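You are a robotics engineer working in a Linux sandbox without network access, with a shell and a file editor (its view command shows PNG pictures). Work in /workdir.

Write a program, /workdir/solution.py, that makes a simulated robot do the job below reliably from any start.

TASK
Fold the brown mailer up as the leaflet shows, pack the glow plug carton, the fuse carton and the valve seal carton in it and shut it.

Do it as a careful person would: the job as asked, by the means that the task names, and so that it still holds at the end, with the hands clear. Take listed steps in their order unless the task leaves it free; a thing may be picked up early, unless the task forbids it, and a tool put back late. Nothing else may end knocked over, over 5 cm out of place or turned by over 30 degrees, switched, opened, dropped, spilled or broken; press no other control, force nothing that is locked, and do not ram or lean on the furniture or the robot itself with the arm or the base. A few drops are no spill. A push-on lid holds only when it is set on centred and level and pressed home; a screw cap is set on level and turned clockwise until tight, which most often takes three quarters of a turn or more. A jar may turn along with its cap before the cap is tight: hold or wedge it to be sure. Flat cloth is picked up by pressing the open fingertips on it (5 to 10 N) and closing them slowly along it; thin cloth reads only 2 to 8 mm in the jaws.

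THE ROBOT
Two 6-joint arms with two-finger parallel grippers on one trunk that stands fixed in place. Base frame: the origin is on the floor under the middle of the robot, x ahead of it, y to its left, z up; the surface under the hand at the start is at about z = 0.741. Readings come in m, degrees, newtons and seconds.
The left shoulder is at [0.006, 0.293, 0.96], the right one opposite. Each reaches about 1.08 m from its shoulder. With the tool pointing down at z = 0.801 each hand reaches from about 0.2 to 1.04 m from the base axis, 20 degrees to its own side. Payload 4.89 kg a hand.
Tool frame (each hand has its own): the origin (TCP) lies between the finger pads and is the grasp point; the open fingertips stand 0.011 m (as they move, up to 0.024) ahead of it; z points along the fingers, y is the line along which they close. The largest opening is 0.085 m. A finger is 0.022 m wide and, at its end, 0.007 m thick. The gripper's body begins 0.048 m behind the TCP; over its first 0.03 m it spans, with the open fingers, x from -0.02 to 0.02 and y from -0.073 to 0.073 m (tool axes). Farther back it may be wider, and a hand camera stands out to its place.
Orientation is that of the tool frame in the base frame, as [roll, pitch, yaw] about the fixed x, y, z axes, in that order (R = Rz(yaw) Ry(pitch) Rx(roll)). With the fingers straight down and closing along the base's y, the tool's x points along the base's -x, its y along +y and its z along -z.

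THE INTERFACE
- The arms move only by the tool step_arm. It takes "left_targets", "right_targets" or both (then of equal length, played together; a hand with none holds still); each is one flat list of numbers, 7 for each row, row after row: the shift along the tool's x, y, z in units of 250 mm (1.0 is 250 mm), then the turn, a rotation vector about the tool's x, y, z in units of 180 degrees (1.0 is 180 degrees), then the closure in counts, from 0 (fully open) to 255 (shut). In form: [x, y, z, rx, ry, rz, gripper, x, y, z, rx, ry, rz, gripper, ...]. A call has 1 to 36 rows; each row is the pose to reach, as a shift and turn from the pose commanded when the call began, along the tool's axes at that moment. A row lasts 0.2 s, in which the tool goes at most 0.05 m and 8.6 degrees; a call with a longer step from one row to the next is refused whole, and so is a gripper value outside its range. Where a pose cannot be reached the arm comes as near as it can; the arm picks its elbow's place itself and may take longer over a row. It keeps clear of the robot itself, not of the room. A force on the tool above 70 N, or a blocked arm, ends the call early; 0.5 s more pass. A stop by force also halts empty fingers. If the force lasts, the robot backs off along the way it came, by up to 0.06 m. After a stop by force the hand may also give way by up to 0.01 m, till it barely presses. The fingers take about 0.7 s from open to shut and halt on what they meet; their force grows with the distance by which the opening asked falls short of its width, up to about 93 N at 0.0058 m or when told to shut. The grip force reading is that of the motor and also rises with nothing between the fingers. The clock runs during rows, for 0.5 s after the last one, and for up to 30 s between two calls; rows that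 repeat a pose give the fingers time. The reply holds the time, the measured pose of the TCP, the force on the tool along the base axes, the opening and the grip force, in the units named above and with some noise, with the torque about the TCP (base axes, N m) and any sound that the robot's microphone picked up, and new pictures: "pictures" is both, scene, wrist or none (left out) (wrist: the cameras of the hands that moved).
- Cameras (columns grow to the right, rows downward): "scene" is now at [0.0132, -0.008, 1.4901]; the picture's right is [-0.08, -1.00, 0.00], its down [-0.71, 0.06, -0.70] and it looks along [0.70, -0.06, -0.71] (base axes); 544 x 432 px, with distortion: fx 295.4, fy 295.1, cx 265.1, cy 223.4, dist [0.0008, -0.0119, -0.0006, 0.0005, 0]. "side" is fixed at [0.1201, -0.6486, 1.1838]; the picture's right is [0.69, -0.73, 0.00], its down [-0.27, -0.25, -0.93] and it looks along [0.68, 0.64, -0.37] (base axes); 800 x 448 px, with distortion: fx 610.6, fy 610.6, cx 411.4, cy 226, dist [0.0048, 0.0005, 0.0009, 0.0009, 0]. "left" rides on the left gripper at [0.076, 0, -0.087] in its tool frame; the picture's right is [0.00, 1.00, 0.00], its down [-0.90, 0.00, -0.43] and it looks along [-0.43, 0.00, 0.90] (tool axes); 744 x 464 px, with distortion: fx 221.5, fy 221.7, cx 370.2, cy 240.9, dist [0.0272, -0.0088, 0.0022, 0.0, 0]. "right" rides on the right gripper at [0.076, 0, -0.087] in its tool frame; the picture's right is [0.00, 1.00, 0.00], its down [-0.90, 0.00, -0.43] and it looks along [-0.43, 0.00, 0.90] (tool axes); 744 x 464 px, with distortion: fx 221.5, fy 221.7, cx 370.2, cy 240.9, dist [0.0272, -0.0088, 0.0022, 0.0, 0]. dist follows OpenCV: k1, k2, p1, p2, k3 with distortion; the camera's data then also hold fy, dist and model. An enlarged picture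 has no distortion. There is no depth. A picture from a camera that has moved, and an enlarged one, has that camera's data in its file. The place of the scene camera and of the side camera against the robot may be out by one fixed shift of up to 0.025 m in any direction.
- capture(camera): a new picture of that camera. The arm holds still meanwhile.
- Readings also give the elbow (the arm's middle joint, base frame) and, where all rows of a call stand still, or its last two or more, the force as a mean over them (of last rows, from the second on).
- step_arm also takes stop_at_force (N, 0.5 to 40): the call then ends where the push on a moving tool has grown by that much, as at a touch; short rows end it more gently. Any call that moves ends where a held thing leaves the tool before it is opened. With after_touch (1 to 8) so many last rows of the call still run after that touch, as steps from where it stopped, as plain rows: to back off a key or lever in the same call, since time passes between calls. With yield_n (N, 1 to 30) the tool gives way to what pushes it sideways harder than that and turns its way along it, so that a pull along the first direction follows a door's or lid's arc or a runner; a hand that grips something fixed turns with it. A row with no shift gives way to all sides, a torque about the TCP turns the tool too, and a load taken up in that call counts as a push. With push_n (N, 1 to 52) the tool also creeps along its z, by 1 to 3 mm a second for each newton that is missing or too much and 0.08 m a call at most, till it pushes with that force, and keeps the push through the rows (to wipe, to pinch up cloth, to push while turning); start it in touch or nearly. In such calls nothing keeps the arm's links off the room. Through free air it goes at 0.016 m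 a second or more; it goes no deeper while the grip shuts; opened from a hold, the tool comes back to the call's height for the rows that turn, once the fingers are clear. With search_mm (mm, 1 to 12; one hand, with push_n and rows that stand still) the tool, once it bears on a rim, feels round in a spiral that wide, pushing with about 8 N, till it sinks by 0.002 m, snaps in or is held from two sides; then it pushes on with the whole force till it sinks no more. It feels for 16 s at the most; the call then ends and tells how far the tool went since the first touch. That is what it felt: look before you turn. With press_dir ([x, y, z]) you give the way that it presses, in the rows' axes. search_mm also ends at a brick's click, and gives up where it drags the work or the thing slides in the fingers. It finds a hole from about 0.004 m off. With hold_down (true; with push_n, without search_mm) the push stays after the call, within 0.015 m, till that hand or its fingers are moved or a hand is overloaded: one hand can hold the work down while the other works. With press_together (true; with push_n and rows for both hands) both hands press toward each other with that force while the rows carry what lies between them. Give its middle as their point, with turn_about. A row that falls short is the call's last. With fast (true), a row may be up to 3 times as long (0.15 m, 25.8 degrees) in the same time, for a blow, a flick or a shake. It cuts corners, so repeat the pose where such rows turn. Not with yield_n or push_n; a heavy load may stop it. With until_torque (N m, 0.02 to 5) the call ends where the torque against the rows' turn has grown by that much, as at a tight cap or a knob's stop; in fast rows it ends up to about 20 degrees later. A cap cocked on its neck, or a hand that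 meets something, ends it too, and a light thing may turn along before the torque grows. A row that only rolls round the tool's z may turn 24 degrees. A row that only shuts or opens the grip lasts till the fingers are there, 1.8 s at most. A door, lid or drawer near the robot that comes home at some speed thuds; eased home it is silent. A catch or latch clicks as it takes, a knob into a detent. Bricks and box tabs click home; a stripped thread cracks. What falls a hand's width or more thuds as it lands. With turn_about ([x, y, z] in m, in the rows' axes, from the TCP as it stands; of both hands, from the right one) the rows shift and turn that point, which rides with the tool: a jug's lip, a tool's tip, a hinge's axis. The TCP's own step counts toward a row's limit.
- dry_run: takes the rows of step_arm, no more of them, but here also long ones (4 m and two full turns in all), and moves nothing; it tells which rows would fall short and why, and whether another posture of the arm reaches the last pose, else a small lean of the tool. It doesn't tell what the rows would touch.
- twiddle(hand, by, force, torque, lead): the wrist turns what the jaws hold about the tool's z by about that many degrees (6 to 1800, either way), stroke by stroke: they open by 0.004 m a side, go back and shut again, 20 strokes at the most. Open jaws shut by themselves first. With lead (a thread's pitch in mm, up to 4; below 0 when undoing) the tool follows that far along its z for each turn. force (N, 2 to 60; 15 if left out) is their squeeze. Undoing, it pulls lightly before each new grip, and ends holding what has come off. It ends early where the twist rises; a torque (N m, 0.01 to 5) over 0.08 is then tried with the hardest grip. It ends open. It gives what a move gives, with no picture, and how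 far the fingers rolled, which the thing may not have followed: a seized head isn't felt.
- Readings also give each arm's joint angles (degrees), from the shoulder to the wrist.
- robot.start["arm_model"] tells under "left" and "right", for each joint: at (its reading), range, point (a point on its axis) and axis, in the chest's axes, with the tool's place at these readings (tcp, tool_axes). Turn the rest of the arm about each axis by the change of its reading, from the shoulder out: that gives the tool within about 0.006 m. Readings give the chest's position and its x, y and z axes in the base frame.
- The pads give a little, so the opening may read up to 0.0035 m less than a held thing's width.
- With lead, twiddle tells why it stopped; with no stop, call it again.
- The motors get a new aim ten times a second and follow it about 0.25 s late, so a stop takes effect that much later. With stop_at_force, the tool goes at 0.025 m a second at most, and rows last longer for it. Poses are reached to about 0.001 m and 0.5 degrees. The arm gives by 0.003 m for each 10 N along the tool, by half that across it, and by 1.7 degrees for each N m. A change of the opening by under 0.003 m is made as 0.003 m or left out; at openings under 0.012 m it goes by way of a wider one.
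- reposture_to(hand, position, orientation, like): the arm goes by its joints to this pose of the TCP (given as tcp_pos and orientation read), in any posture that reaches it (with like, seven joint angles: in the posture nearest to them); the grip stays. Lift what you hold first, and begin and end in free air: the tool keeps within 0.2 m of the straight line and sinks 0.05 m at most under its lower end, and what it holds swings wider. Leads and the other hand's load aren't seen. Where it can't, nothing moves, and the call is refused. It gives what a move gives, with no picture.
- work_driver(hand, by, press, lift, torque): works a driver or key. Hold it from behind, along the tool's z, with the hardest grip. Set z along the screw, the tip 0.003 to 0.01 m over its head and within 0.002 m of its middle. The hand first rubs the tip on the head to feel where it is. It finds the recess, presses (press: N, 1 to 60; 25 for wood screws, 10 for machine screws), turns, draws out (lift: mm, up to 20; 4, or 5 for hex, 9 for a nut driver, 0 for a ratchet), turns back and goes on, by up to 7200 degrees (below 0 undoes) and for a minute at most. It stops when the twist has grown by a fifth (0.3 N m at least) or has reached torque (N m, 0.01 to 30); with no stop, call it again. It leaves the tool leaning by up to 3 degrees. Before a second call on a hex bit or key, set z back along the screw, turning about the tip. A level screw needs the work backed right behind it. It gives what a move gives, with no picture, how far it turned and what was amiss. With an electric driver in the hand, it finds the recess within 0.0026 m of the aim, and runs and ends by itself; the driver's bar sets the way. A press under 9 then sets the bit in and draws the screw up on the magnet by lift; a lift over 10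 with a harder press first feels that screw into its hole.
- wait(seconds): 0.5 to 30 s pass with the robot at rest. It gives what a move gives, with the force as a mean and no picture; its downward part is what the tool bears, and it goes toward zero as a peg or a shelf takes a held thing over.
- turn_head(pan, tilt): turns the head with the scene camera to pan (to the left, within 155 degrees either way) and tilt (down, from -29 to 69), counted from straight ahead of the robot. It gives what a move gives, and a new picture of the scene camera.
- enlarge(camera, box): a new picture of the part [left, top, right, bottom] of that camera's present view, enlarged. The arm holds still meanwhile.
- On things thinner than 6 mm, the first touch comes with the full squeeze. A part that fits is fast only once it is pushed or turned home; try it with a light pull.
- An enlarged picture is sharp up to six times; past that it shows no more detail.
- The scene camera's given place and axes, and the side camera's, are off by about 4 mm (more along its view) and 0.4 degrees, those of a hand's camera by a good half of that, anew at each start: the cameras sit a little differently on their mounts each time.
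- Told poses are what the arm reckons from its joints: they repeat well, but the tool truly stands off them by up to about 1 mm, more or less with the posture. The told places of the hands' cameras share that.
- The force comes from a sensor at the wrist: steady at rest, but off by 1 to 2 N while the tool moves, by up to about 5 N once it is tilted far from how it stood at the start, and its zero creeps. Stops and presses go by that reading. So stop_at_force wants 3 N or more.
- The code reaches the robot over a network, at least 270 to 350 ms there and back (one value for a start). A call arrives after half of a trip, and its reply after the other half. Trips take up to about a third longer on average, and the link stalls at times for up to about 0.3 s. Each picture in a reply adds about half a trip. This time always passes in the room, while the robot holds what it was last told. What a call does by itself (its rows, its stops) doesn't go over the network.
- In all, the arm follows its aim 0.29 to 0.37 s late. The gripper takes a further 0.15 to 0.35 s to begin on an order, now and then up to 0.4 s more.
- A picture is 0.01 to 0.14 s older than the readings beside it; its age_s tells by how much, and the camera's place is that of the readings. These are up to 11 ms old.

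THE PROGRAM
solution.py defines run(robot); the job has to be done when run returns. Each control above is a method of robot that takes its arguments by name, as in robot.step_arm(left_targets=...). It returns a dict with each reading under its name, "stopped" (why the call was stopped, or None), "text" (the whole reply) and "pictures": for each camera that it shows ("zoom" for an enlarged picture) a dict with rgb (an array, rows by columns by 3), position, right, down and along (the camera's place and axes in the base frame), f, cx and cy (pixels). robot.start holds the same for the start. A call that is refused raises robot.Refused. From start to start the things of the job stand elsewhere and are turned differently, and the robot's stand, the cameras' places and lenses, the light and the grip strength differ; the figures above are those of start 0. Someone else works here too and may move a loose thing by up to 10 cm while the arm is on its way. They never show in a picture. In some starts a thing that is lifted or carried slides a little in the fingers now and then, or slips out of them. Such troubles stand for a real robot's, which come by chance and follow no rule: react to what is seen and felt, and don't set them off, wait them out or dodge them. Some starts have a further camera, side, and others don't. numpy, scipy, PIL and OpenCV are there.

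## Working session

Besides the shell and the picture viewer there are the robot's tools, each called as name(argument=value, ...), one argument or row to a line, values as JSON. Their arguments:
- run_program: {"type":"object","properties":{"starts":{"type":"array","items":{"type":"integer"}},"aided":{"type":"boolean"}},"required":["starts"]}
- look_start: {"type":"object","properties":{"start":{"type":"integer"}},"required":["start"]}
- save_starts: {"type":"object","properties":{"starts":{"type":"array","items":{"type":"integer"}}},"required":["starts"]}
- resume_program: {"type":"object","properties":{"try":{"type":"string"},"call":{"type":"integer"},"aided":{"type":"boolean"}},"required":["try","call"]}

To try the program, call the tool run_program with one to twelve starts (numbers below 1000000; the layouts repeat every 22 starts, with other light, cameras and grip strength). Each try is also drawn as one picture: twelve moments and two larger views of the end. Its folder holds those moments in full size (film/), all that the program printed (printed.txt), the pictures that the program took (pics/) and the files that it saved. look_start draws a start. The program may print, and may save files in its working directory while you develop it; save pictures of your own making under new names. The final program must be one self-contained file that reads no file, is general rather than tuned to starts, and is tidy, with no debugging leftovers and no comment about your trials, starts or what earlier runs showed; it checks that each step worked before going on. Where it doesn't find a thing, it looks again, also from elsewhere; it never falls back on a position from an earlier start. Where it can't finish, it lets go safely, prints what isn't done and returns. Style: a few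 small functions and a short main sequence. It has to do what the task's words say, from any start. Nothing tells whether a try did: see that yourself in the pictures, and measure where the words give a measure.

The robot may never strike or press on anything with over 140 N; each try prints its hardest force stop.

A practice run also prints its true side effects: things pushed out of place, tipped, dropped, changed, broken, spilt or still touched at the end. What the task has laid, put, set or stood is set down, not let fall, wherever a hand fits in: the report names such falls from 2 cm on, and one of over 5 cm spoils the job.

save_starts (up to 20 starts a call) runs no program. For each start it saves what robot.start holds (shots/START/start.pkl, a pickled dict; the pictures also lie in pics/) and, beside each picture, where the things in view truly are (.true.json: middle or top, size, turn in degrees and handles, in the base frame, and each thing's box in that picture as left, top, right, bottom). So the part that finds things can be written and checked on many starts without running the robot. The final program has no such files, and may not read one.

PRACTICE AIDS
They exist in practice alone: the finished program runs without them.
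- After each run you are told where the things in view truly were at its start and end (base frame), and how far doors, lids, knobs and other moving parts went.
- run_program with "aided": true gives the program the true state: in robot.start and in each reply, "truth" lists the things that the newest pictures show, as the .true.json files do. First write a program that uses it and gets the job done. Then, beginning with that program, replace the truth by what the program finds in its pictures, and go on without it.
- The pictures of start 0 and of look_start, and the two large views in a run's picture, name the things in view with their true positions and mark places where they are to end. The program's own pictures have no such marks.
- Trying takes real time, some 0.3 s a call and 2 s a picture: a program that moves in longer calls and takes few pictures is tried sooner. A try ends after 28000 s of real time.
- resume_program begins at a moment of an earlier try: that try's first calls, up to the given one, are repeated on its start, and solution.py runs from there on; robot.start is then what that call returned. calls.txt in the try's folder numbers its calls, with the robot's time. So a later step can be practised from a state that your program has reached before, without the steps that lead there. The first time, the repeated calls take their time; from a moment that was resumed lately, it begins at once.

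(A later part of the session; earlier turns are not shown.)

```bash
cd /workdir && cat src/3steps.py
```

```text
# ---------------------------------------------------------------- holding and moving the mailer

def until(done, step, what, tries=3):
    """Repeat a step until its result is there."""
    for _ in range(tries):
        if done():
            return
        step()
    if not done():
        raise Unfinished(what)


def park(box, *hands):
    """Lift the hands clear, to where their cameras see the mailer."""
    view, ways = Frame(box.arms, (min(box.origin[0], 780), *box.origin[1:]), -90), {}
    for hand in hands:
        pose = view.tip(hand)
        rest = ((SIDE[hand] * 270, -50, 220), aim(15), pose[2])
        ways[hand] = [offset(pose, 0, 0, max(0, 170 - pose[0][2])), rest, rest, rest]
    view.move(ways)
    for hand in hands:
        box.arms.sync(hand)


def press(frame, force, poses, clear=140):
    """Bring the fingertips down on spots, given as poses, and bear on them."""
    poses = {hand: offset(pose, 0, 0, tip_radius(pose[1])) for hand, pose in poses.items()}
    frame.move({hand: [offset(pose, 0, 0, clear)] + [offset(pose, 0, 0, 12)] * 2
                for hand, pose in poses.items()})
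    for hand in poses:
        frame.arms.tare(hand)
    frame.move({hand: [offset(pose, 0, 0, -0.25 * force)] for hand, pose in poses.items()}, step=4)
    frame.arms.bear(force, *poses)


def release(box, *hands):
    box.move({hand: [offset(box.tip(hand), 0, 0, 30)] for hand in hands}, step=10)
    park(box, *hands)


def grip_wall(box, hand):
    """Take hold of a finished side wall."""
    side, attitude = SIDE[hand], aim(24)
    box.go(hand, ((side * 190, -60, 150), attitude, 30), ((side * 95, -60, 125), attitude, 30),
           ((side * 95, -40, 88), attitude, 30))
    box.go(hand, ((side * 95, -20, 45), attitude, 30), step=15)
    box.go(hand, ((side * 95, -20, 42), attitude, 2), step=0.6)
    if not 6 < box.arms.opening(hand) < 14:
        raise Unfinished(f"the {hand} wall is not in the jaws")


def drop_wall(box, hand):
    box.arms.jaws(hand, 30)
    box.shift(hand, (0, -22, 50), step=20)
    box.shift(hand, (SIDE[hand] * 40, -40, 30))
    park(box, hand)


def slide(box, hand, origin, yaw):
    """Move the mailer over the table with the hand that holds it."""
    pose = box.tip(hand)
    box.origin, box.yaw = origin, yaw
    box.go(hand, pose, step=10)


def shove(box, hand, depth):
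    """Push the front or back wall at its foot, from inside, till the floor's middle is so far from the table's edge."""
    u, v, _ = box.table.local(box.origin)
    way = np.sign(depth - v)
    foot = ((0, 44 * way, CARD + 5), aim(7 + 7 * way), 60)
    box.go(hand, offset(foot, 0, -44 * way, 140), offset(foot, 0, -30 * way, 20))
    box.go(hand, offset(foot, 0, -15 * way, 0), foot, step=8)
    slide(box, hand, box.table.at((u, depth, 0)), box.table.yaw)
    box.go(hand, offset(foot, 0, -30 * way, 20), offset(foot, 0, -44 * way, 140))
    park(box, hand)
    box.look()


# ---------------------------------------------------------------- bringing the blank to the table's edge

OVERHANG = 62
NOTCHES = vec((149, -58.5, 0), (149, 58.5, 0), (88, 226, 0))
NOTCH_PAIRS = [vec(NOTCHES[a] * (-side, 1, 1), NOTCHES[b] * (side, 1, 1))
               for a, b in ((1, 1), (0, 1), (1, 0), (0, 0), (0, 2), (2, 0)) for side in (1, -1)]


def safe_depth(swing):
    """How far in a turned blank must lie: a panel that is wholly off the table catches on its edge."""
    depths = [-(vec(*outline) @ (-sin(swing), cos(swing))).max() for *_, outline in PANELS.values()]
    return max(OVERHANG + min(3 * abs(swing), 60), max(depths) + min(abs(swing), 12))


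def route(box):
    """Places of the blank on its way: shifted to the work place, then turned square to the table's edge."""
    start, swing = box.table.local(box.origin), wrap(box.table.yaw - box.yaw)
    near = vec(np.clip(start[0], -20, 20), safe_depth(swing), 0)
    steps = int(np.linalg.norm(near - start) / 10) + 1
    way = [(spot, swing) for spot in np.linspace(start, near, steps, endpoint=False)]
    way += [((near[0], safe_depth(left), 0), left) for left in np.linspace(swing, 0, int(abs(swing) / 4) + 2)]
    if abs(swing) < 5:
        way = [(spot, swing * left) for spot, left in zip(np.linspace(start, way[-1][0], 20), np.linspace(1, 0, 20))]
    return [Frame(box.arms, box.table.at(spot), box.table.yaw - left, box.scale) for spot, left in way]


def in_notch(hand, place, notch, camera, clear=1, height=-1):
    """Pose with one finger on the table in a notch, its pad and its side against the card's edges."""
    inward = place.local(vec(*ARM_BASE[hand], place.origin[2])) - notch
    along, outward = vec(cos(camera), sin(camera), 0), np.sign(notch)
    across = outward * (1 - np.abs(along))
    lean = np.clip((np.linalg.norm(inward - 21 * across) - WRIST_REACH - 10) / max(4 * unit(inward) @ along, 1), 0, 28)
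    attitude = turn(np.cross(UP, across), 5) @ aim(lean, camera, camera)
    tip = notch + (11 + clear) * outward - 41 * across + (0, 0, height + 11 * sin(lean) + 3)
    return place.pose(tip, attitude, 60)


def stroke(places, notches):
    """How many of the places the fingers in these notches reach, whether both end pushing, and the hands' rolls."""
    best = 0, False, None
    for ahead in (0, 35):
        yaw = places[0].yaw + np.clip(places[-1].yaw - places[0].yaw, -ahead, ahead)
        cameras = [90 * round((22 * SIDE[hand] - 180 - yaw) / 90) for hand in HANDS]
        for count, (last, place) in enumerate(zip(places[:1] + places, places), 1):
            left, right = map(in_notch, HANDS, (place, place), notches, cameras)
            pushing = ((place.local(last.at(notches)) - notches)[:, 1] * notches[:, 1] > -1).all()
            room = min(spare_reach("left", left) + 20, spare_reach("right", right) + 20, left[0][1] - right[0][1] - 170)
            if room < 0 or not (pushing or notches[:, 1].prod() < 0):
                break
            best = max(best, (count, pushing, cameras), key=lambda option: option[:2])
    return best


def drag_blank(box):
    """Take the blank along its route between two fingers set in notches of its outline."""
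    places = route(box)
    count, _, cameras, notches = max(((*stroke(places, pair), pair) for pair in NOTCH_PAIRS), key=lambda x: x[:2])
    if count < 2:
        raise Unfinished("the blank lies where the hands cannot move it")

    def visit(*stops, **options):
        return box.arms.move({hand: [in_notch(hand, place, notch, camera, *gaps) for place, *gaps in stops]
                              for hand, notch, camera in zip(HANDS, notches, cameras)}, **options)

    visit((box, 6, 140), (box, 6, 20))
    visit((box, 6), (box, 1), step=5)
    visit(*[(place, 1) for place in places[:count]], step=20, stop_at_force=18)
    box.origin, box.yaw = places[count - 1].origin, places[count - 1].yaw
    box.move({hand: [offset(box.tip(hand), *3 * np.sign(notch))] for hand, notch in zip(HANDS, notches)})
    release(box, *HANDS)
    box.look()


def lay_at_edge(box):
    """Lay the blank square to the table's edge with its front wall overhanging."""
    def done():
        u, v, _ = box.table.local(box.origin)
        return abs(u) < 35 and -6 < v - OVERHANG < 5 and abs(wrap(box.yaw - box.table.yaw)) < 1.8
    until(done, lambda: drag_blank(box), "the blank is not at the table's edge", tries=10)


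# ---------------------------------------------------------------- front and back walls, ears, side flaps

def rocker(far, near, swing=0):
    """Left hand with one fingertip over the floor and one over the front wall, each at its height."""
    tilt = turn((cos(-135), sin(-135), 0), np.degrees(np.arcsin((near - far) / 86.5)))
    attitude = turn(UP, swing) @ tilt @ aim(50, -135, -135)
    return vec(-72, -35, CARD + tip_radius(attitude) + far) - 43.25 * attitude[:, 1], attitude, 80


def under_lid(angle, v=262, *attitude):
    return behind("back wall", (60, v), {"back wall": angle}, aim(*attitude or (58, -22)))


def get_under_lid(box):
    """See-saw the blank on the table's edge, put a finger under its far end and pin the floor."""
    start = under_lid(max(12.5, box.folds["back wall"] - 12))
    box.move({"left": [rocker(120, 110), rocker(30, 10), rocker(30, 10)],
              "right": [offset(start, 130, 0, 110), offset(start, 130, 0, 8)]})
    box.arms.tare("left")
    if box.folds["back wall"] < 22:
        box.go("left", rocker(11, -13), step=3)
        box.go("right", start, step=20)
        box.go("left", rocker(2, -12), step=2)
    else:
        box.go("right", start, step=20)
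    box.go("left", rocker(-5, 3), *[rocker(-5, 3, swing) for swing in (8, 16, 24, 32, 40)], rocker(-7, -7, 45), step=4)
    box.arms.bear(30, "left")


def fold_back_wall(box):
    if box.folds["back wall"] < 8:
        lay_at_edge(box)
    get_under_lid(box)
    keys = vec((95, 262, 58, -22, -90), (108, 240, 40, -10, -60), (120, 200, 22, 10, -30),
               (126, 150, 15, 20, -15), (130, 110, 15, 20, -15)).T

    def over(angle):
        return under_lid(angle, *[np.interp(angle, keys[0], key) for key in keys[1:]])

    box.sweep("right", over, max(14, box.folds["back wall"] - 12), 105, 22)
    box.sweep("right", over, 105, 148, 22)
    box.go("right", under_lid(133, 125, 15, 20, -15), under_lid(115, 150, 30, 0, -50),
           under_lid(95, 170, 55, 0), under_lid(62, 175, 60, 15), step=15)
    box.shift("right", (130, 0, 0))
    box.shift("left", (0, 0, 25), step=10)
    box.shift("left", (0, -30, 30))
    park(box, *HANDS)
    box.look({"back wall": 73, "lid": 0})


def fold_front_wall(box):
    attitude = aim(48, -135, -135)

    def under(angle):
        return behind("front wall", (-50, -108), {"front wall": angle}, attitude)

    box.go("left", ((-50, -147, 110), attitude), ((-50, -147, 20), attitude))
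    press(box, 32, {"right": ((45, 26, CARD), aim(6), 60)})
    box.go("left", ((-50, -147, -32), attitude), ((-50, -108, -32), attitude), step=12)
    box.sweep("left", under, -25, 148, 32)
    box.sweep("left", under, 148, 55, 9)
    box.shift("left", (-20, -20, 30))
    park(box, "left")
    release(box, "right")
    box.look({"front wall": 68})


def fold_ear(box, hand, end):
    side, name, angles = SIDE[hand], f"{hand} {end} ear", range(0, 151, 30)
    v, leans, towards = {"back": (80, (50, 50, 48, 45, 35, 25), (25, 5, -10, -18, -30, -50)),
                         "front": (-80, (50, 48, 45, 40, 25, 14), (-25, -10, 0, 10, 25, 60))}[end]

    def against(angle, gap=0):
        attitude = aim(np.interp(angle, angles, leans), np.interp(angle, angles, towards), side=side)
        return behind(name, (side * 137, v), {"front wall": 75, "back wall": 75, name: angle}, attitude, gap)

    start = against(0, 22)
    box.go(hand, offset(start, side * 45, 0, 130), offset(start, side * 45, 0, 10))
    box.go(hand, start, step=20)
    box.sweep(hand, against, -6, 158, 26, step=8)
    box.sweep(hand, against, 158, 60, 8)
    box.shift(hand, (side * 45, 0, 80))


def fold_ears(box, hand):
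    def open_ends():
        return [end for end in ("back", "front") if box.folds[f"{hand} {end} ear"] < 68]

    def step():
        for end in open_ends():
            fold_ear(box, hand, end)
        park(box, hand)
        box.look({hand + " back ear": 80, hand + " front ear": 80})
    until(lambda: not open_ends(), step, f"the {hand} ears are not folded in")


def crease_side(box, hand):
    """Lift a side flap by the corner that overhangs the table, so that it stays off the table."""
    side, name = SIDE[hand], hand + " outer wall"
    attitude = aim(50, -42, -70, side)

    def under(angle):
        return behind(name, (side * 152, -40), {name: angle}, attitude)

    start = ((side * 150, -40, -46), attitude)
    box.go(hand, offset(start, side * 30, -38, 140), offset(start, side * 30, -38, 8))
    box.go(hand, start, step=12)
    box.sweep(hand, under, -28, 90, 25)
    box.sweep(hand, under, 90, 30, 8)
    box.shift(hand, (side * 35, -42, 20))
    park(box, hand)
    box.look({name: 41})


def prepare_side(box, hand):
    """Fold one side's ears in and raise its flap, while the other hand bears on the floor."""
    holder, side = OTHER[hand], SIDE[hand]
    until(lambda: 2 < box.table.local(box.at((side * 150, 0, 0)))[1] < 18, lambda: shove(box, holder, 10),
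          f"the {hand} flap does not overhang the table")
    press(box, 28, {holder: ((-side * 38, 8, CARD), aim(15, 0, 0, -side), 30)})
    fold_ears(box, hand)
    until(lambda: box.folds[hand + " outer wall"] > 33, lambda: crease_side(box, hand), f"the {hand} flap lies flat")
    release(box, holder)
    box.look()


def prepare_sides(box):
    for hand in HANDS:
        prepare_side(box, hand)
    until(lambda: box.table.local(box.origin)[1] > 70, lambda: shove(box, "left", 95), "the mailer overhangs")


# ---------------------------------------------------------------- side walls

def draw_walls_up(box, hand):
    """Bear on one side's ears and pinch them together, which stands the front and back walls up."""
    side = SIDE[hand]

    def on_ears(share):
        return (side * (101 - 7 * share), 0, 67 - 13 * share), aim(0, 0, 0, side), 85 - 64 * share

    box.go(hand, offset(on_ears(0), 0, 0, 100), offset(on_ears(0), 0, 0, 18))
    box.go(hand, on_ears(0), step=4)
    box.sweep(hand, on_ears, 0, 0.7, 6)


def roll_side(box, hand):
    """Stand a side flap up, bend it over the ears and swing its end down inside."""
    side, attitude = SIDE[hand], aim(28)

    def outside(angle):
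        return (side * (143.3 + 143.7 * cos(angle)), 15, 143.7 * sin(angle) - 16.5), attitude, 62

    def over(angle):
        return ((side * (135.8 - 54 * sin(angle) + 1.5 * cos(angle)), 15, 75.5 + 54 * cos(angle) + 1.5 * sin(angle)),
                attitude, 62)

    def inside(angle):
        radius = np.interp(angle, (0, 60, 85), (42, 58, 53))
        inner, outer = 91.6 - radius * cos(angle) - 1.5 * sin(angle), np.interp(angle, (15, 40), (112, 101))
        return (side * (inner + outer) / 2, 15, 75.5 - radius * sin(angle) + 1.5 * cos(angle)), attitude, outer - inner

    rest = box.folds[hand + " outer wall"] - 5
    box.go(hand, offset(outside(rest), side * 15, 0, 110), offset(outside(rest), side * 15, 0, -5))
    box.sweep(hand, outside, rest, 88, 14)
    box.sweep(hand, over, 0, 90, 18)
    box.sweep(hand, inside, 0, 85, 17)


def latch_side(box, hand):
    """Pinch the double wall flat and press it down until both its tabs have clicked into their slots."""
    arms = box.arms
    latched = arms.clicks + 2

    def on_wall(height, opening):
        return (SIDE[hand] * 95, 15, height), aim(28), opening

    for _ in range(3):
        box.go(hand, on_wall(24, 9), *[on_wall(25, 0)] * 5)
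        arms.jaws(hand, 9.3)
        arms.tare(hand)
        for height in range(12, -12, -3):
            box.go(hand, on_wall(height, 9.3), step=2)
            if arms.load(hand) > (20 if arms.clicks >= latched else 50):
                break
        box.go(hand, on_wall(15, 9.3), step=5)
        if arms.clicks >= latched:
            break
    opening = 24 if arms.clicks >= latched else 70
    box.go(hand, on_wall(17, 24), on_wall(30, opening), step=5)
    box.go(hand, on_wall(90, opening), step=15)
    park(box, hand)
    return arms.clicks >= latched


def close_side(box, hand):
    roll_side(box, hand)
    clicked = latch_side(box, hand)
    wall = {f"{hand} {part}": 90 for part in SIDE_PARTS}
    box.expect(wall, loose=False)
    box.expect({"front wall": 88, "back wall": 88})
    box.look({hand + " outer wall": 90})
    if not clicked or box.folds[hand + " outer wall"] < 80:
        raise Unfinished(f"the {hand} wall is not locked")
    box.expect(wall, loose=False)
    box.locked.add(hand)


def close_right_side(box):
    draw_walls_up(box, "left")
    box.expect({"front wall": 83, "back wall": 85})
    box.look()
    close_side(box, "right")
    release(box, "left")
    box.look()


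def close_left_side(box):
    grip_wall(box, "right")
    box.look()
    close_side(box, "left")
    drop_wall(box, "right")
    box.look()


def close_sides(box):
    if "right" not in box.locked:
        close_right_side(box)
    if "left" not in box.locked:
        close_left_side(box)


# ---------------------------------------------------------------- cartons

def astride(height, opening):
    return (0, 0, height), aim(15), min(opening, 85)


def draw_nearer(carton, line, hand, distance):
    """Hook the fingertips behind a far carton and draw it along the line toward the arm."""
    slant = carton.yaw - line.yaw
    behind_it = 0.5 / np.max(np.abs([sin(slant), cos(slant)]) / carton.shape[:2])
    hook = ((0, behind_it + 26, 12), aim(40), 0)
    line.go(hand, offset(hook, 0, -90, 130), offset(hook, 0, -20, 32))
    if not line.go(hand, offset(hook, 0, 0, 20), hook, step=5, stop_at_force=5):
        line.shift(hand, (0, -distance, 0), step=10, stop_at_force=8)
    line.shift(hand, (0, 0, 30), step=10)
    line.go(hand, ((0, -100 - distance, 200), aim(15), 85))


def close_gently(arms, hand):
    """Close in by feel, with the jaws' smallest stroke: asked for a millimetre under its width, they crush a carton."""
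    free = arms.opening(hand)
    for start in (1.6, 1.95, 2.3) * 8:
        arms.move({hand: [(*arms.goal[hand][:2], free + extra) for extra in (6, start)]})
        arms.jaws(hand, free - 0.5)
        free = min(free, arms.opening(hand))
        if arms.squeeze(hand) > 4:
            return


def take(carton, hand):
    """Look at a carton from close by, grip it and lift it. Tells whether it is held."""
    arms, planned = carton.arms, carton.variant(carton.origin)
    carton.go(hand, offset(astride(200, 85), 0, -35, 0), astride(60, 85), astride(60, 85))
    seen = carton.look(hand)
    carton.yaw = planned.yaw + wrap(carton.yaw - planned.yaw, 180)
    if not seen or np.linalg.norm(carton.origin - planned.origin) > 15 or abs(carton.yaw - planned.yaw) > 20:
        return False
    width, _, height = carton.shape
    carton.go(hand, astride(height + 10, width + 20))
    if carton.go(hand, astride(7, width + 20), step=4, stop_at_force=5):
        return False
    carton.go(hand, astride(6, width + 5), step=0.15)
    close_gently(arms, hand)
    carton.shift(hand, (0, 0, 30), step=10)
    return holds(arms, hand)


def holds(arms, hand):
    return arms.squeeze(hand) > 1.5


def carry(frame, hand, *way):
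    for pose in way:
        if holds(frame.arms, hand):
            frame.go(hand, (*pose, frame.arms.goal[hand][2]), step=30)


def set_down(frame, hand, pose):
    """Lower the held carton until it touches, then let go."""
    carry(frame, hand, offset(pose, 0, 0, 28))
    if holds(frame.arms, hand):
        frame.shift(hand, (0, 0, -30), step=3, stop_at_force=4)
        frame.arms.jaws(hand, frame.arms.opening(hand) + 7)
        frame.shift(hand, -85 * pose[1][:, 2], step=20)


def handle(carton, box, deliver):
    """One go at getting hold of a carton and delivering it; ends with a look at the result."""
    hand = "left" if carton.origin[1] > box.origin[1] else "right"
    outward = carton.origin[:2] - ARM_BASE[hand]
    line = Frame(box.arms, carton.origin, np.degrees(np.arctan2(outward[1], outward[0])) - 90)
    carton.yaw = line.yaw + wrap(carton.yaw - line.yaw, 180)
    spare = spare_reach(hand, carton.pose(*astride(0, 85)))
    if spare < -15:
        draw_nearer(carton, line, hand, 15 - spare)
    elif take(carton, hand):
        deliver(hand)
    park(box, hand)
    look_for_cartons(box)


def clear_way(box):
    """Set aside the cartons that lie where the blank has to go, or that the raised lid would screen."""
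    def gaps(points):
        swept = np.vstack([place.at(OUTLINE) for place in route(box)])
        return np.minimum(cdist(points, swept).min(axis=1), np.abs(box.table.local(points)[:, 0]) - 200)

    def in_way():
        return [carton for carton in box.cartons if gaps(carton.footprint()).min() < 18]

    def aside(carton, hand):
        others = [other.origin for other in box.cartons if other is not carton]
        spots = box.table.spots(80, 240, 20).reshape(-1, 3)
        spots = spots[np.linalg.norm(spots[:, :2] - ARM_BASE[hand], axis=1) < WRIST_REACH]
        room = np.min([gaps(spots) - carton.shape[1] / 2 - 35, cdist(spots, others).min(axis=1) - 115,
                       SIDE[hand] * box.table.local(spots)[:, 0] - 320], axis=0)
        spot = spots[np.argmax(10 * np.minimum(room, 0) - np.linalg.norm(spots - carton.origin, axis=1))]
        set_down(box.table, hand, (box.table.local(spot) + (0, 0, 6), aim(15)))

    def step():
        carton = in_way()[0]
        handle(carton, box, lambda hand: aside(carton, hand))
    look_for_cartons(box)
    until(lambda: not in_way(), step, "a carton lies in the blank's way", tries=9)


def put_in(carton, box, hand):
    """The two short cartons lie side by side on the floor and the long one across them."""
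    side = carton.side
    if side:
        pose = ((side * (61 - carton.shape[0] / 2), 3, CARD + 9), turn((0, 1, 0), -8 * side) @ aim(15))
    else:
        layer = max(other.shape[2] for other in box.cartons if other is not carton)
        pose = ((0, -14, CARD + layer + 5), aim(15, 0, 0, SIDE[hand]))
    beside = vec(SIDE[hand] * 240, -20, 36), pose[1]
    carry(box, hand, beside)
    box.look()
    carry(box, hand, offset(beside, 0, 0, 62), offset(pose, -12 * side, 0, 98 - pose[0][2]))
    set_down(box, hand, pose)


def pack(box):
    look_for_cartons(box)
    for carton in box.cartons:
        until(lambda: carton.packed, lambda: handle(carton, box, lambda hand: put_in(carton, box, hand)),
              f"the {carton.name} carton is not packed", tries=7)


# ---------------------------------------------------------------- lid

def fold_tuck_flap(box):
    """Pinch the flap with the left hand and bend it forward."""
    def pinch(lid, flap, opening=1, out=0):
        folds = {"back wall": 90, "lid": lid, "tuck flap": flap}
        return on_panel("tuck flap", (-48, 257 + out, CARD / 2), folds), aim(lid + flap, -90, 180), opening

    rest = box.folds["lid"], box.folds["tuck flap"]
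    box.go("left", ((-200, 0, 265), aim(0, 0, 180), 50), pinch(*rest, 50, 60))
    box.go("left", pinch(*rest, 50), step=15)
    box.go("left", pinch(*rest))
    box.sweep("left", lambda k: pinch(*np.array(rest) * (1 - k) + vec(-32, 112) * k), 0, 1, 15)
    box.sweep("left", lambda k: pinch(-32 + 40 * k, 112 - 54 * k), 0, 1, 9)
    box.go("left", pinch(8, 58, 40))
    box.go("left", pinch(5, 58, 40, 70), step=15)
    park(box, "left")
    box.look({"tuck flap": 56})


def fold_wing(box, hand):
    """Sweep a wing inward with one finger while the other backs the lid."""
    side, attitude = SIDE[hand], aim(55, 0, 0, SIDE[hand])

    def around(angle, gap=0):
        off = 1.5 + 6.3 * sin(angle) + 3.25 * abs(cos(angle)) + gap
        v = 59.75 - 38 * sin(angle) + off * cos(angle)
        opening = np.interp(angle, (90, 130), (62, 58 - v))
        return (side * (87.2 + 38 * cos(angle) + off * sin(angle)), v + opening / 2, 108), attitude, opening

    start = around(0, 22)
    box.go(hand, offset(start, side * 70, 0, 110), offset(start, side * 70, 0, 30))
    box.go(hand, start, step=20)
    box.sweep(hand, around, 0, 168, 27, step=8)
    box.arms.robot.wait(seconds=4)
    box.go(hand, ((side * 58, 25, 108), attitude, 78), ((side * 125, 25, 118), attitude, 78), step=8)
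    box.shift(hand, (side * 40, 0, 40))
    park(box, hand)
    box.look({hand + " lid wing": 95})


def fold_lid_flaps(box):
    grip_wall(box, "right")
    slide(box, "right", box.table.at((box.table.origin[1] - 170, 100, 0)), -90)
    box.look()
    until(lambda: box.folds["tuck flap"] > 45, lambda: fold_tuck_flap(box), "the tuck flap is not folded")
    until(lambda: box.folds["left lid wing"] > 80, lambda: fold_wing(box, "left"), "the left wing is not folded")
    drop_wall(box, "right")
    box.look()
    grip_wall(box, "left")
    box.look()
    until(lambda: box.folds["right lid wing"] > 80, lambda: fold_wing(box, "right"), "the right wing is not folded")
    drop_wall(box, "left")
    box.look()


def straddle(lid, flap, on_flap, on_lid):
    """Left hand with one fingertip on the flap and one on the lid, so far from the crease between them."""
    folds = {"back wall": 90, "lid": lid, "tuck flap": flap}
    near, far = on_panel("tuck flap", (5, 235.2 + on_flap, 0), folds), on_panel("lid", (5, 235.2 - on_lid, 0), folds)
    span = far - near
    return (near + far) / 2, aim(np.degrees(np.arctan2(span[2], span[1])), -90, 180), np.linalg.norm(span)


def shut_lid(box):
    """Keep the flap bent in while the lid comes down, then press the lid home."""
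    lid = max(0, box.folds["lid"] - 2)

    def above(height):
        return on_panel("lid", (5, 240 + height, 8), {"back wall": 90, "lid": lid}), aim(lid, -90, 180), 70

    box.go("left", ((-200, 0, 260), aim(0, 0, 180), 70), above(60))
    box.go("left", above(0), step=8)
    lid = min(lid, 30)
    box.go("left", straddle(lid, 100, 40, 16), straddle(lid, 112, 40, 22), step=4)
    box.sweep("left", lambda angle: straddle(angle, 112 + angle / 10, 40, 22 + angle / 6), lid, 60, 20)
    box.go("left", straddle(66, 100, 30, 30), straddle(70, 70, 30, 30), straddle(80, 35, 28, 30),
           straddle(90, 0, 25, 30), straddle(94, 0, 25, 30), step=4)
    release(box, "left")
    box.look({"lid": 91, "tuck flap": 90})


def shut(box):
    rim = ((92, 20, 72), aim(42, 0))
    box.go("right", offset(rim, 70, 0, 50))
    press(box, 22, {"right": rim}, clear=25)
    box.look()
    until(lambda: box.folds["lid"] > 85 and box.folds["tuck flap"] > 80, lambda: shut_lid(box), "the lid is not shut")
    release(box, "right")
    box.look()
```

```bash
cd /workdir && cat src/2vision.py
```

```text
# ---------------------------------------------------------------- seeing

def grid(*axes):
    return np.stack(np.meshgrid(*axes, indexing="ij"), axis=-1).astype(float)


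def span(reach, step):
    return step * np.arange(-(reach // step), reach // step + 1)


def sample(image, pixels):
    """An image's values at pixels; NaN outside it."""
    spots = np.float32(pixels).reshape(len(pixels), -1, 2)
    values = cv2.remap(image, spots, None, cv2.INTER_LINEAR, borderValue=(np.nan,) * 4)
    return values.reshape(pixels.shape[:-1] + image.shape[2:])


class Camera:
    """A camera with its colour cast and the error of its mount (shift and turn in its own axes)."""

    def __init__(self, arms, name):
        self.arms, self.name, self.cast, self.error, self.last = arms, name, np.ones(3), np.zeros(6), None

    def view(self):
        self.last = View(self, self.arms.robot.capture(camera=self.name)["pictures"][self.name])
        return self.last

    def close_up(self, points):
        """An enlarged view of points, for a camera that has not moved since its last view."""
        pixels, size = self.last.project(points), self.last.rgb.shape[1::-1]
        corners = np.clip([pixels.min(axis=0) - 10, pixels.max(axis=0) + 10], 0, size)
        reply = self.arms.robot.enlarge(camera=self.name, box=corners.astype(int).ravel().tolist())
        return View(self, reply["pictures"]["zoom"])

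    def unknowns(self):
        spreads = (12, 12, 12, 0.4, 0.4, 0.4) if self.name == "scene" else (2, 2, 2.5, 0.25, 0.25, 0.25)
        return [(self.error, k, spread) for k, spread in enumerate(spreads)]


class View:
    def __init__(self, camera, picture):
        self.camera, self.rgb = camera, np.float32(picture["rgb"])
        self.position = 1000 * vec(*picture["position"])
        self.axes = np.column_stack([picture[axis] for axis in ("right", "down", "along")])
        self.focal, self.centre = vec(picture["f"], picture.get("fy", picture["f"])), vec(picture["cx"], picture["cy"])
        self.distortion = picture.get("dist", np.zeros(5))

    def eye(self):
        return self.position + self.axes @ self.camera.error[:3]

    def project(self, points):
        rays = (points - self.eye()) @ (self.axes @ turn(self.camera.error[3:], 1))
        flat = rays[..., :2] / np.maximum(rays[..., 2:], 1)
        k1, k2, p1, p2, k3 = self.distortion
        r2 = np.minimum(flat[..., :1] ** 2 + flat[..., 1:] ** 2, 4.5)
        stretch = 1 + r2 * (k1 + r2 * (k2 + r2 * k3)) + 2 * (flat @ (p2, p1))[..., None]
        return (flat * stretch + r2 * (p2, p1)) * self.focal + self.centre

    def at(self, image, points):
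        return sample(image, self.project(points))

    def colours(self):
        return cv2.GaussianBlur(self.rgb, (0, 0), 0.7) / np.float32(self.camera.cast)

    def balance(self, points):
        """Take the camera's colour cast from points that lie mostly on the grey table."""
        colours = self.at(self.rgb, points).reshape(-1, 3)
        tints = colours[colours.mean(axis=1) > 45]
        tints /= tints.mean(axis=1, keepdims=True)
        warmth = tints[:, 0] - tints[:, 2]
        self.camera.cast = np.median(tints[warmth < np.percentile(warmth, 60)], axis=0)


def edges_of(faces):
    """Start and end of every edge of some convex faces, and the normal of its face."""
    counts = list(map(len, faces))
    starts, ends = np.vstack(faces), np.vstack([part for face in faces for part in (face[1:], face[:1])])
    first = np.cumsum([0] + counts[:-1])
    normals = unit(np.cross(ends[first] - starts[first], ends[first + 1] - starts[first + 1]))
    return starts, ends, np.repeat(normals, counts, axis=0), first


def cover(edges, eye, rays):
    """How far behind a face's plane the ends of rays lie, at the most, of the faces in their line of sight."""
    starts, ends, normals, first = edges
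    sides = rays @ np.cross(starts - eye, ends - eye).T
    meets = np.minimum.reduceat(sides, first, axis=1) * np.maximum.reduceat(sides, first, axis=1) > 0
    planes = np.sum((starts - eye) * normals, axis=1)[first]
    return np.where(meets, (rays @ normals[first].T - planes) * np.sign(planes), -np.inf).max(axis=1)


class Sight:
    """The short pieces of a thing's edges that one view shows, and what the picture holds across them."""

    def __init__(self, thing, view):
        self.thing, self.view, self.colours, self.mask = thing, view, view.colours(), thing.mask(view)

    def pick(self, edges):
        starts, ends, normals, first = edges
        eye, lengths = self.view.eye(), np.linalg.norm(ends - starts, axis=1)
        counts = np.round(lengths / self.thing.piece).astype(int)
        edge = np.repeat(np.arange(len(starts)), counts)
        share = ((np.arange(len(edge)) - (np.cumsum(counts) - counts)[edge] + 0.5) / counts[edge])[:, None]
        along = unit(ends - starts)[edge]
        outward = np.cross(along, normals[edge])
        rays = starts[edge] + share * (ends - starts)[edge] - eye
        beyond, within = (cover(edges, eye, rays + way * outward) for way in (5, -4))
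        shown = (beyond < -1.5) & (within < 1) & np.isfinite(self.view.at(self.mask, eye + rays))
        self.edge, self.share, self.free = edge[shown], share[shown], np.isinf(beyond[shown])
        facing = -np.sum(unit(rays) * normals[edge], axis=1, keepdims=True)[shown]
        self.lift = self.thing.thickness / 2 * np.clip(3 * facing, -1, 1)
        points = self.points(edges)
        self.pixels = self.view.project(points)
        self.along = self.view.project(points + along[shown]) - self.pixels
        normal = unit(self.along[:, ::-1] * (1, -1))
        sideways = unit(np.cross(along, rays))[shown]
        sideways *= np.where(np.sum(sideways * outward[shown], axis=1, keepdims=True) < 0, -1, 1)
        self.across = normal * np.sum(normal * (self.view.project(points + sideways) - self.pixels), axis=1)[:, None]
        self.grain = 1 / np.linalg.norm(self.across, axis=1)
        return shown.any()

    def points(self, edges):
        starts, ends, normals = (part[self.edge] for part in edges[:3])
        return starts + self.share * (ends - starts) + self.lift * normals

    def shifts(self, edges):
        """How far outward the pieces seem to move, in millimetres, if the edges lie like this."""
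        return np.sum((self.view.project(self.points(edges)) - self.pixels) * self.across, axis=1) * self.grain ** 2

    def strength(self, offsets):
        """How much the picture looks like each piece's edge at offsets outward from it, from 0 to 1."""
        def profile(image, pixels):
            steps = (offsets + pixels * np.maximum(self.grain, 0.6)[:, None])[..., None, None]
            spread = np.linspace(-0.4, 0.4, 5)[:, None] * self.thing.piece * self.along[:, None, None]
            return sample(image, self.pixels[:, None, None] + steps * self.across[:, None, None] + spread).mean(axis=2)
        inner, outer = profile(self.colours, -1), profile(self.colours, 1)
        change = np.linalg.norm((inner - outer) @ vec((0.33, 1.5, 0), (0.33, 0, 1), (0.33, -1.5, -1)), axis=-1)
        light = (profile(self.colours, -3) + profile(self.colours, 3)).mean(axis=-1) + 30
        contrast = change ** 2 / (change ** 2 + (0.08 * light) ** 2)
        ending = np.clip(profile(self.mask, -3) - profile(self.mask, 3), -0.3, 0.7)
        return np.nan_to_num(contrast * (0.3 + ending * self.free[:, None])), np.nan_to_num(change)


class Thing(Frame):
    """Something on the table that is found by laying the edges of its faces over pictures."""

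    def sights(self, views):
        return [Sight(self, view) for view in views]

    def visible(self, sights):
        edges = edges_of(self.faces())
        return [sight for sight in sights if sight.pick(edges)]

    def agreement(self, sights):
        """For each visible piece of edge, how well the pictures bear it out."""
        offsets = span(4, 1)
        return np.concatenate([[0]] + [(sight.strength(offsets)[0] * np.exp(-offsets ** 2 / 18)).max(axis=1)
                                       for sight in self.visible(sights)])

    def score(self, sights):
        return np.sum(self.agreement(sights) - 0.15)

    def variant(self, origin, turned=0):
        other = copy.copy(self)
        other.origin, other.yaw, other.shape = vec(*origin), self.yaw + turned, self.shape.copy()
        return other

    def become(self, variant):
        self.origin, self.yaw, self.shape = variant.origin, variant.yaw, variant.shape

    def search(self, sights, reach, swing, step):
        """The variant, on a coarse grid of places round this one, whose outline fits best."""
        shifts, options = grid(span(reach, step), span(reach, step), [0]).reshape(-1, 1, 3), {}
        radius = np.linalg.norm(np.vstack(self.faces()).std(axis=0))
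        for turned in span(swing, np.degrees(1.2 * step / radius)):
            other = self.variant(self.origin, turned)
            votes = -np.linalg.norm(shifts[:, 0], axis=1) / reach
            for sight in other.visible(sights):
                some = np.flatnonzero(sight.free)[::2]
                if len(some):
                    pixels = sight.view.project(sight.points(edges_of(other.faces()))[some] + shifts)
                    inner, outer = (sample(sight.mask, pixels + way * step * sight.across[some]) for way in (-1, 1))
                    votes += np.nansum(inner - outer, axis=1)
            other.origin += shifts[votes.argmax(), 0]
            options[other] = votes.max()
        return max(options, key=options.get)

    def fit(self, sights, unknowns=(), blurs=(6, 2.5, 1.5)):
        """Adjust the place, and unknowns given as (holder, key, spread), till the edges lie on the pictures' edges."""
        unknowns = [(self.origin, 0, 15), (self.origin, 1, 15), (vars(self), "yaw", 8), *unknowns]
        total = np.zeros(len(unknowns))
        for widest in blurs:
            seen, offsets = self.visible(sights), span(2.5 * widest + 1, 0.5)
            if not seen:
                return
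            strength, change = map(np.vstack, zip(*[sight.strength(offsets) for sight in seen]))
            peaks = strength * (change >= maximum_filter1d(change, 5, mode="constant", cval=np.inf)) + 1e-9
            noise = 1 + (0.4 * np.concatenate([sight.grain for sight in seen])) ** 2
            slopes = []
            for holder, key, spread in unknowns:
                holder[key] += spread / 100
                edges = edges_of(self.faces())
                slopes.append(100 * np.concatenate([sight.shifts(edges) for sight in seen]))
                holder[key] -= spread / 100
            slopes, step = np.array(slopes), np.zeros(len(unknowns))
            for blur in np.geomspace(widest, 0.5, 15):
                near = peaks * np.exp(-(offsets - (step @ slopes)[:, None]) ** 2 / (2 * (noise + blur ** 2))[:, None])
                targets = near ** 2 @ offsets / (np.sum(near ** 2, axis=1) + 1e-30)
                weighted = slopes * 0.3 * near.max(axis=1) / (noise + blur ** 2)
                step = np.linalg.solve(weighted @ slopes.T + np.eye(len(step)), weighted @ targets - total)
            total += step
            for (holder, key, spread), amount in zip(unknowns, step):
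                holder[key] += spread * amount

    def keep_best(self, sights, rivals):
        """Fit this thing and some variants of it, and take over one that fits clearly better."""
        for thing in (self, *rivals):
            thing.fit(sights, thing.unknowns())
        self.become(max((self, *rivals), key=lambda thing: thing.score(sights) + 2 * (thing is self)))


class Table(Thing):
    """The table top; its origin is the work place on its near edge, and its shape is its left and right end and depth."""
    piece, thickness, shape = 30, 0, vec(-600, 600, 730)

    def faces(self):
        left, right, depth = self.shape
        return [self.at(np.insert(strip(left, right, 0, depth), 2, 0, axis=1))]

    def mask(self, view):
        red, green, blue = cv2.split(view.colours())
        return np.clip(1.3 - 8 * np.abs(red - blue) / (green + 30), 0, 1) * np.clip(green / 25 - 1.4, 0, 1)

    def edge_contrast(self, views):
        """How much lighter it is just inside the near edge than just outside."""
        points = self.at(grid(span(520, 8), (-2, 2), [0])[:, :, 0])
        light = np.log(8 + np.vstack([view.at(view.rgb, points).mean(axis=2) for view in views]))
        return np.nanmean(np.clip(light[:, 1] - light[:, 0], -0.6, 0.6))

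    def find(self, views):
        sights = self.sights(views)
        rough = self.search(sights, 240, 15, 20)
        rough.fit(sights, [(rough.shape, k, 25) for k in range(3)], blurs=(20, 10, 5))
        options = [rough.variant(rough.at((0, v, 0)), turned) for v in span(16, 1) for turned in span(1.5, 0.15)]
        self.become(max(options, key=lambda table: table.edge_contrast(views)))
        return self.edge_contrast(views) > 0.15

    def work_at(self, y):
        along = (y - self.origin[1]) / sin(self.yaw)
        self.origin, self.shape = self.at((along, 0, 0)), self.shape - (along, along, 0)

    def spots(self, margin, depth, step):
        across = np.arange(self.shape[0] + margin, self.shape[1] - margin, step)
        return self.at(grid(across, np.arange(margin, depth, step), [0])[:, :, 0])


CARTONS = {"valve seal": (140, 20, (50, 62, 17), -1), "fuse": (2, 60, (45, 70, 16), 1),
           "glow plug": (48, 85, (30, 106, 18), 0)}


class Carton(Thing):
    """A carton with its hue, least chroma, usual shape (width, length, height) and the side where it is packed."""
    piece, thickness, packed = 8, 0, False

    def __init__(self, table, name):
        super().__init__(table.arms, table.origin, table.yaw)
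        self.name, (self.hue, self.chroma, self.usual, self.side) = name, CARTONS[name]

    def faces(self):
        foot, top = (self.at(np.insert(strip(-0.5, 0.5, -0.5, 0.5), 2, z, axis=1) * self.shape) for z in (0, 1))
        return [top] + [vec(foot[k - 1], foot[k], top[k], top[k - 1]) for k in range(4)]

    def footprint(self):
        return self.at(grid(span(0.5, 0.5), span(0.5, 0.25), [0]).reshape(-1, 3) * self.shape)

    def unknowns(self):
        return [(self.shape, k, 0.06 * size) for k, size in enumerate(self.usual)]

    def tint(self, view, palest=0.25, chroma=0):
        hue, saturation, value = cv2.split(cv2.cvtColor(view.colours(), cv2.COLOR_RGB2HSV))
        tests = 3 - np.abs(wrap(hue - self.hue)) / 7, 6 * (saturation - palest), value / 25 - 0.6
        return np.clip(tests, 0, 1).prod(axis=0) * (saturation * value > chroma)

    def mask(self, view):
        return np.clip(self.tint(view, 0.08) + np.maximum(view.colours().max(axis=2) / 35 - 4.5, 0), 0, 1)

    def measure(self, views, centre, reach):
        sights, self.shape = self.sights(views), vec(*self.usual)
        rival = self.variant(centre).search(sights, reach, 90, 4)
        self.keep_best(sights, [rival, rival.variant(rival.origin, 90).search(sights, 12, 0, 3)])
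        return self.agreement(sights).mean()

    def find(self, views, box):
        """Find the carton by its colour, on the table or else in the mailer."""
        spots = box.table.spots(15, 460, 5)
        tops, inside = spots + (0, 0, 12), box.at(grid(span(70, 2), span(36, 2), [25]))
        tints = [view.at(self.tint(view), tops) * box.leaves_free(view, tops) for view in views]
        evidence = cv2.GaussianBlur(np.nansum(tints, axis=0), (0, 0), 4)
        if evidence.max() > 0.25 and self.measure(views, spots.reshape(-1, 3)[evidence.argmax()], 36) > 0.25:
            return True
        self.area = np.nansum([view.at(self.tint(view, chroma=self.chroma), inside) for view in views])
        self.packed = len(box.locked) == 2 and self.area > 120
        return self.packed

    def look(self, hand):
        return self.measure([self.arms.cameras[hand].view()], self.origin, 20) > 0.45


class Mailer(Thing):
    """The mailer; its shape holds the angle of each panel's crease, and the loose creases are followed by eye."""
    piece, thickness = 16, CARD

    def __init__(self, arms, origin):
        super().__init__(arms, origin, -90)
        self.shape, self.loose, self.locked = dict.fromkeys(PANELS, 0.0), set(), set()
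        self.table, self.cartons = None, []

    @property
    def folds(self):
        return self.shape

    def faces(self):
        return [self.at(on_panel(name, CORNERS[name], self.folds)) for name in PANELS]

    def unknowns(self):
        return [(self.folds, name, 5) for name in PANELS if name in self.loose]

    def mask(self, view):
        red, _, blue = cv2.split(view.colours())
        return np.clip(7 * (red - blue) / (red + 30) - 0.3, 0, 1)

    def leaves_free(self, view, points):
        rays = points.reshape(-1, 3) - view.eye()
        return np.isinf(cover(edges_of(self.faces()), view.eye(), rays)).reshape(points.shape[:-1])

    def free_creases(self):
        parts = [f"{hand} {part}" for hand in HANDS if hand not in self.locked for part in SIDE_PARTS[:3]]
        return ["back wall", "front wall", *parts, "lid", "tuck flap", "left lid wing", "right lid wing"]

    def expect(self, folds, loose=True):
        self.folds.update(folds)
        self.loose = self.loose | set(folds) if loose else self.loose - set(folds)

    def scan(self, sights, name):
        """Try a crease at all its angles."""
        expected, scores = self.folds[name], {}
        for angle in range(-8, 116, 4):
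            self.folds[name] = angle
            scores[angle] = self.score(sights) - min(abs(angle - expected) / 15, 1.5)
        self.folds[name] = max(scores, key=scores.get)

    def follow(self, views, creases=(), region=(110, 20, 8)):
        """Bring the model up to date with some views; tells how well they bear it out."""
        sights = self.sights(views)
        self.keep_best(sights, [self.search(sights, *region)])
        for name in creases:
            self.scan(sights, name)
        self.fit(sights, self.unknowns(), blurs=(3, 1.5))
        return self.agreement(sights).mean()

    def views(self, *more_faces):
        scene, *hands = self.arms.cameras.values()
        return [scene.close_up(np.vstack([*self.faces(), *more_faces]))] + [camera.view() for camera in hands]

    def look(self, worked=()):
        """See where the mailer is, and how the creases just worked on stand; these come with their usual angles."""
        before = self.faces()
        for _ in range(3):
            self.expect(worked)
            known = self.origin.copy()
            if self.follow(self.views(*before), worked) > 0.25 and np.linalg.norm(self.origin - known) < 25:
                return
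        raise Unfinished("the mailer is not to be seen where it was")

    def find_flat(self, views):
        """The first search, which also finds the cameras' colour casts and the table's rough height."""
        for view in views:
            view.balance(self.origin + grid(span(180, 8), span(450, 8), [0]))
        sights = self.sights(views)
        blank = self.search(sights[1:], 360, 180, 12)
        blank.fit(sights, [(blank.origin, 2, 10), *views[0].camera.unknowns()], blurs=(10, 6, 2.5))
        found = blank.agreement(sights).mean() > 0.45
        if found:
            self.become(blank)
        return found


def look_round(arms, found, what):
    """Look over the table from one standpoint after another till something is found; gives the last views."""
    for ahead, apart, lean in ((560, 200, 22), (690, 370, 15), (640, 130, 15)):
        above = Frame(arms, (ahead, 0, TABLE_HEIGHT + 330), -90)
        above.move({hand: [((SIDE[hand] * apart, 0, 0), aim(lean), 85)] * 3 for hand in HANDS})
        views = [camera.view() for camera in arms.cameras.values()]
        if found(views):
            return views
    raise Unfinished(f"{what} is not to be seen")


def look_for_cartons(box):
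    missing = [carton for carton in box.cartons if not carton.packed]

    def found(views):
        if box.follow(views) > 0.25:
            missing[:] = [carton for carton in missing if not carton.find(views, box)]
        return not missing
    look_round(box.arms, found, "a carton")
```

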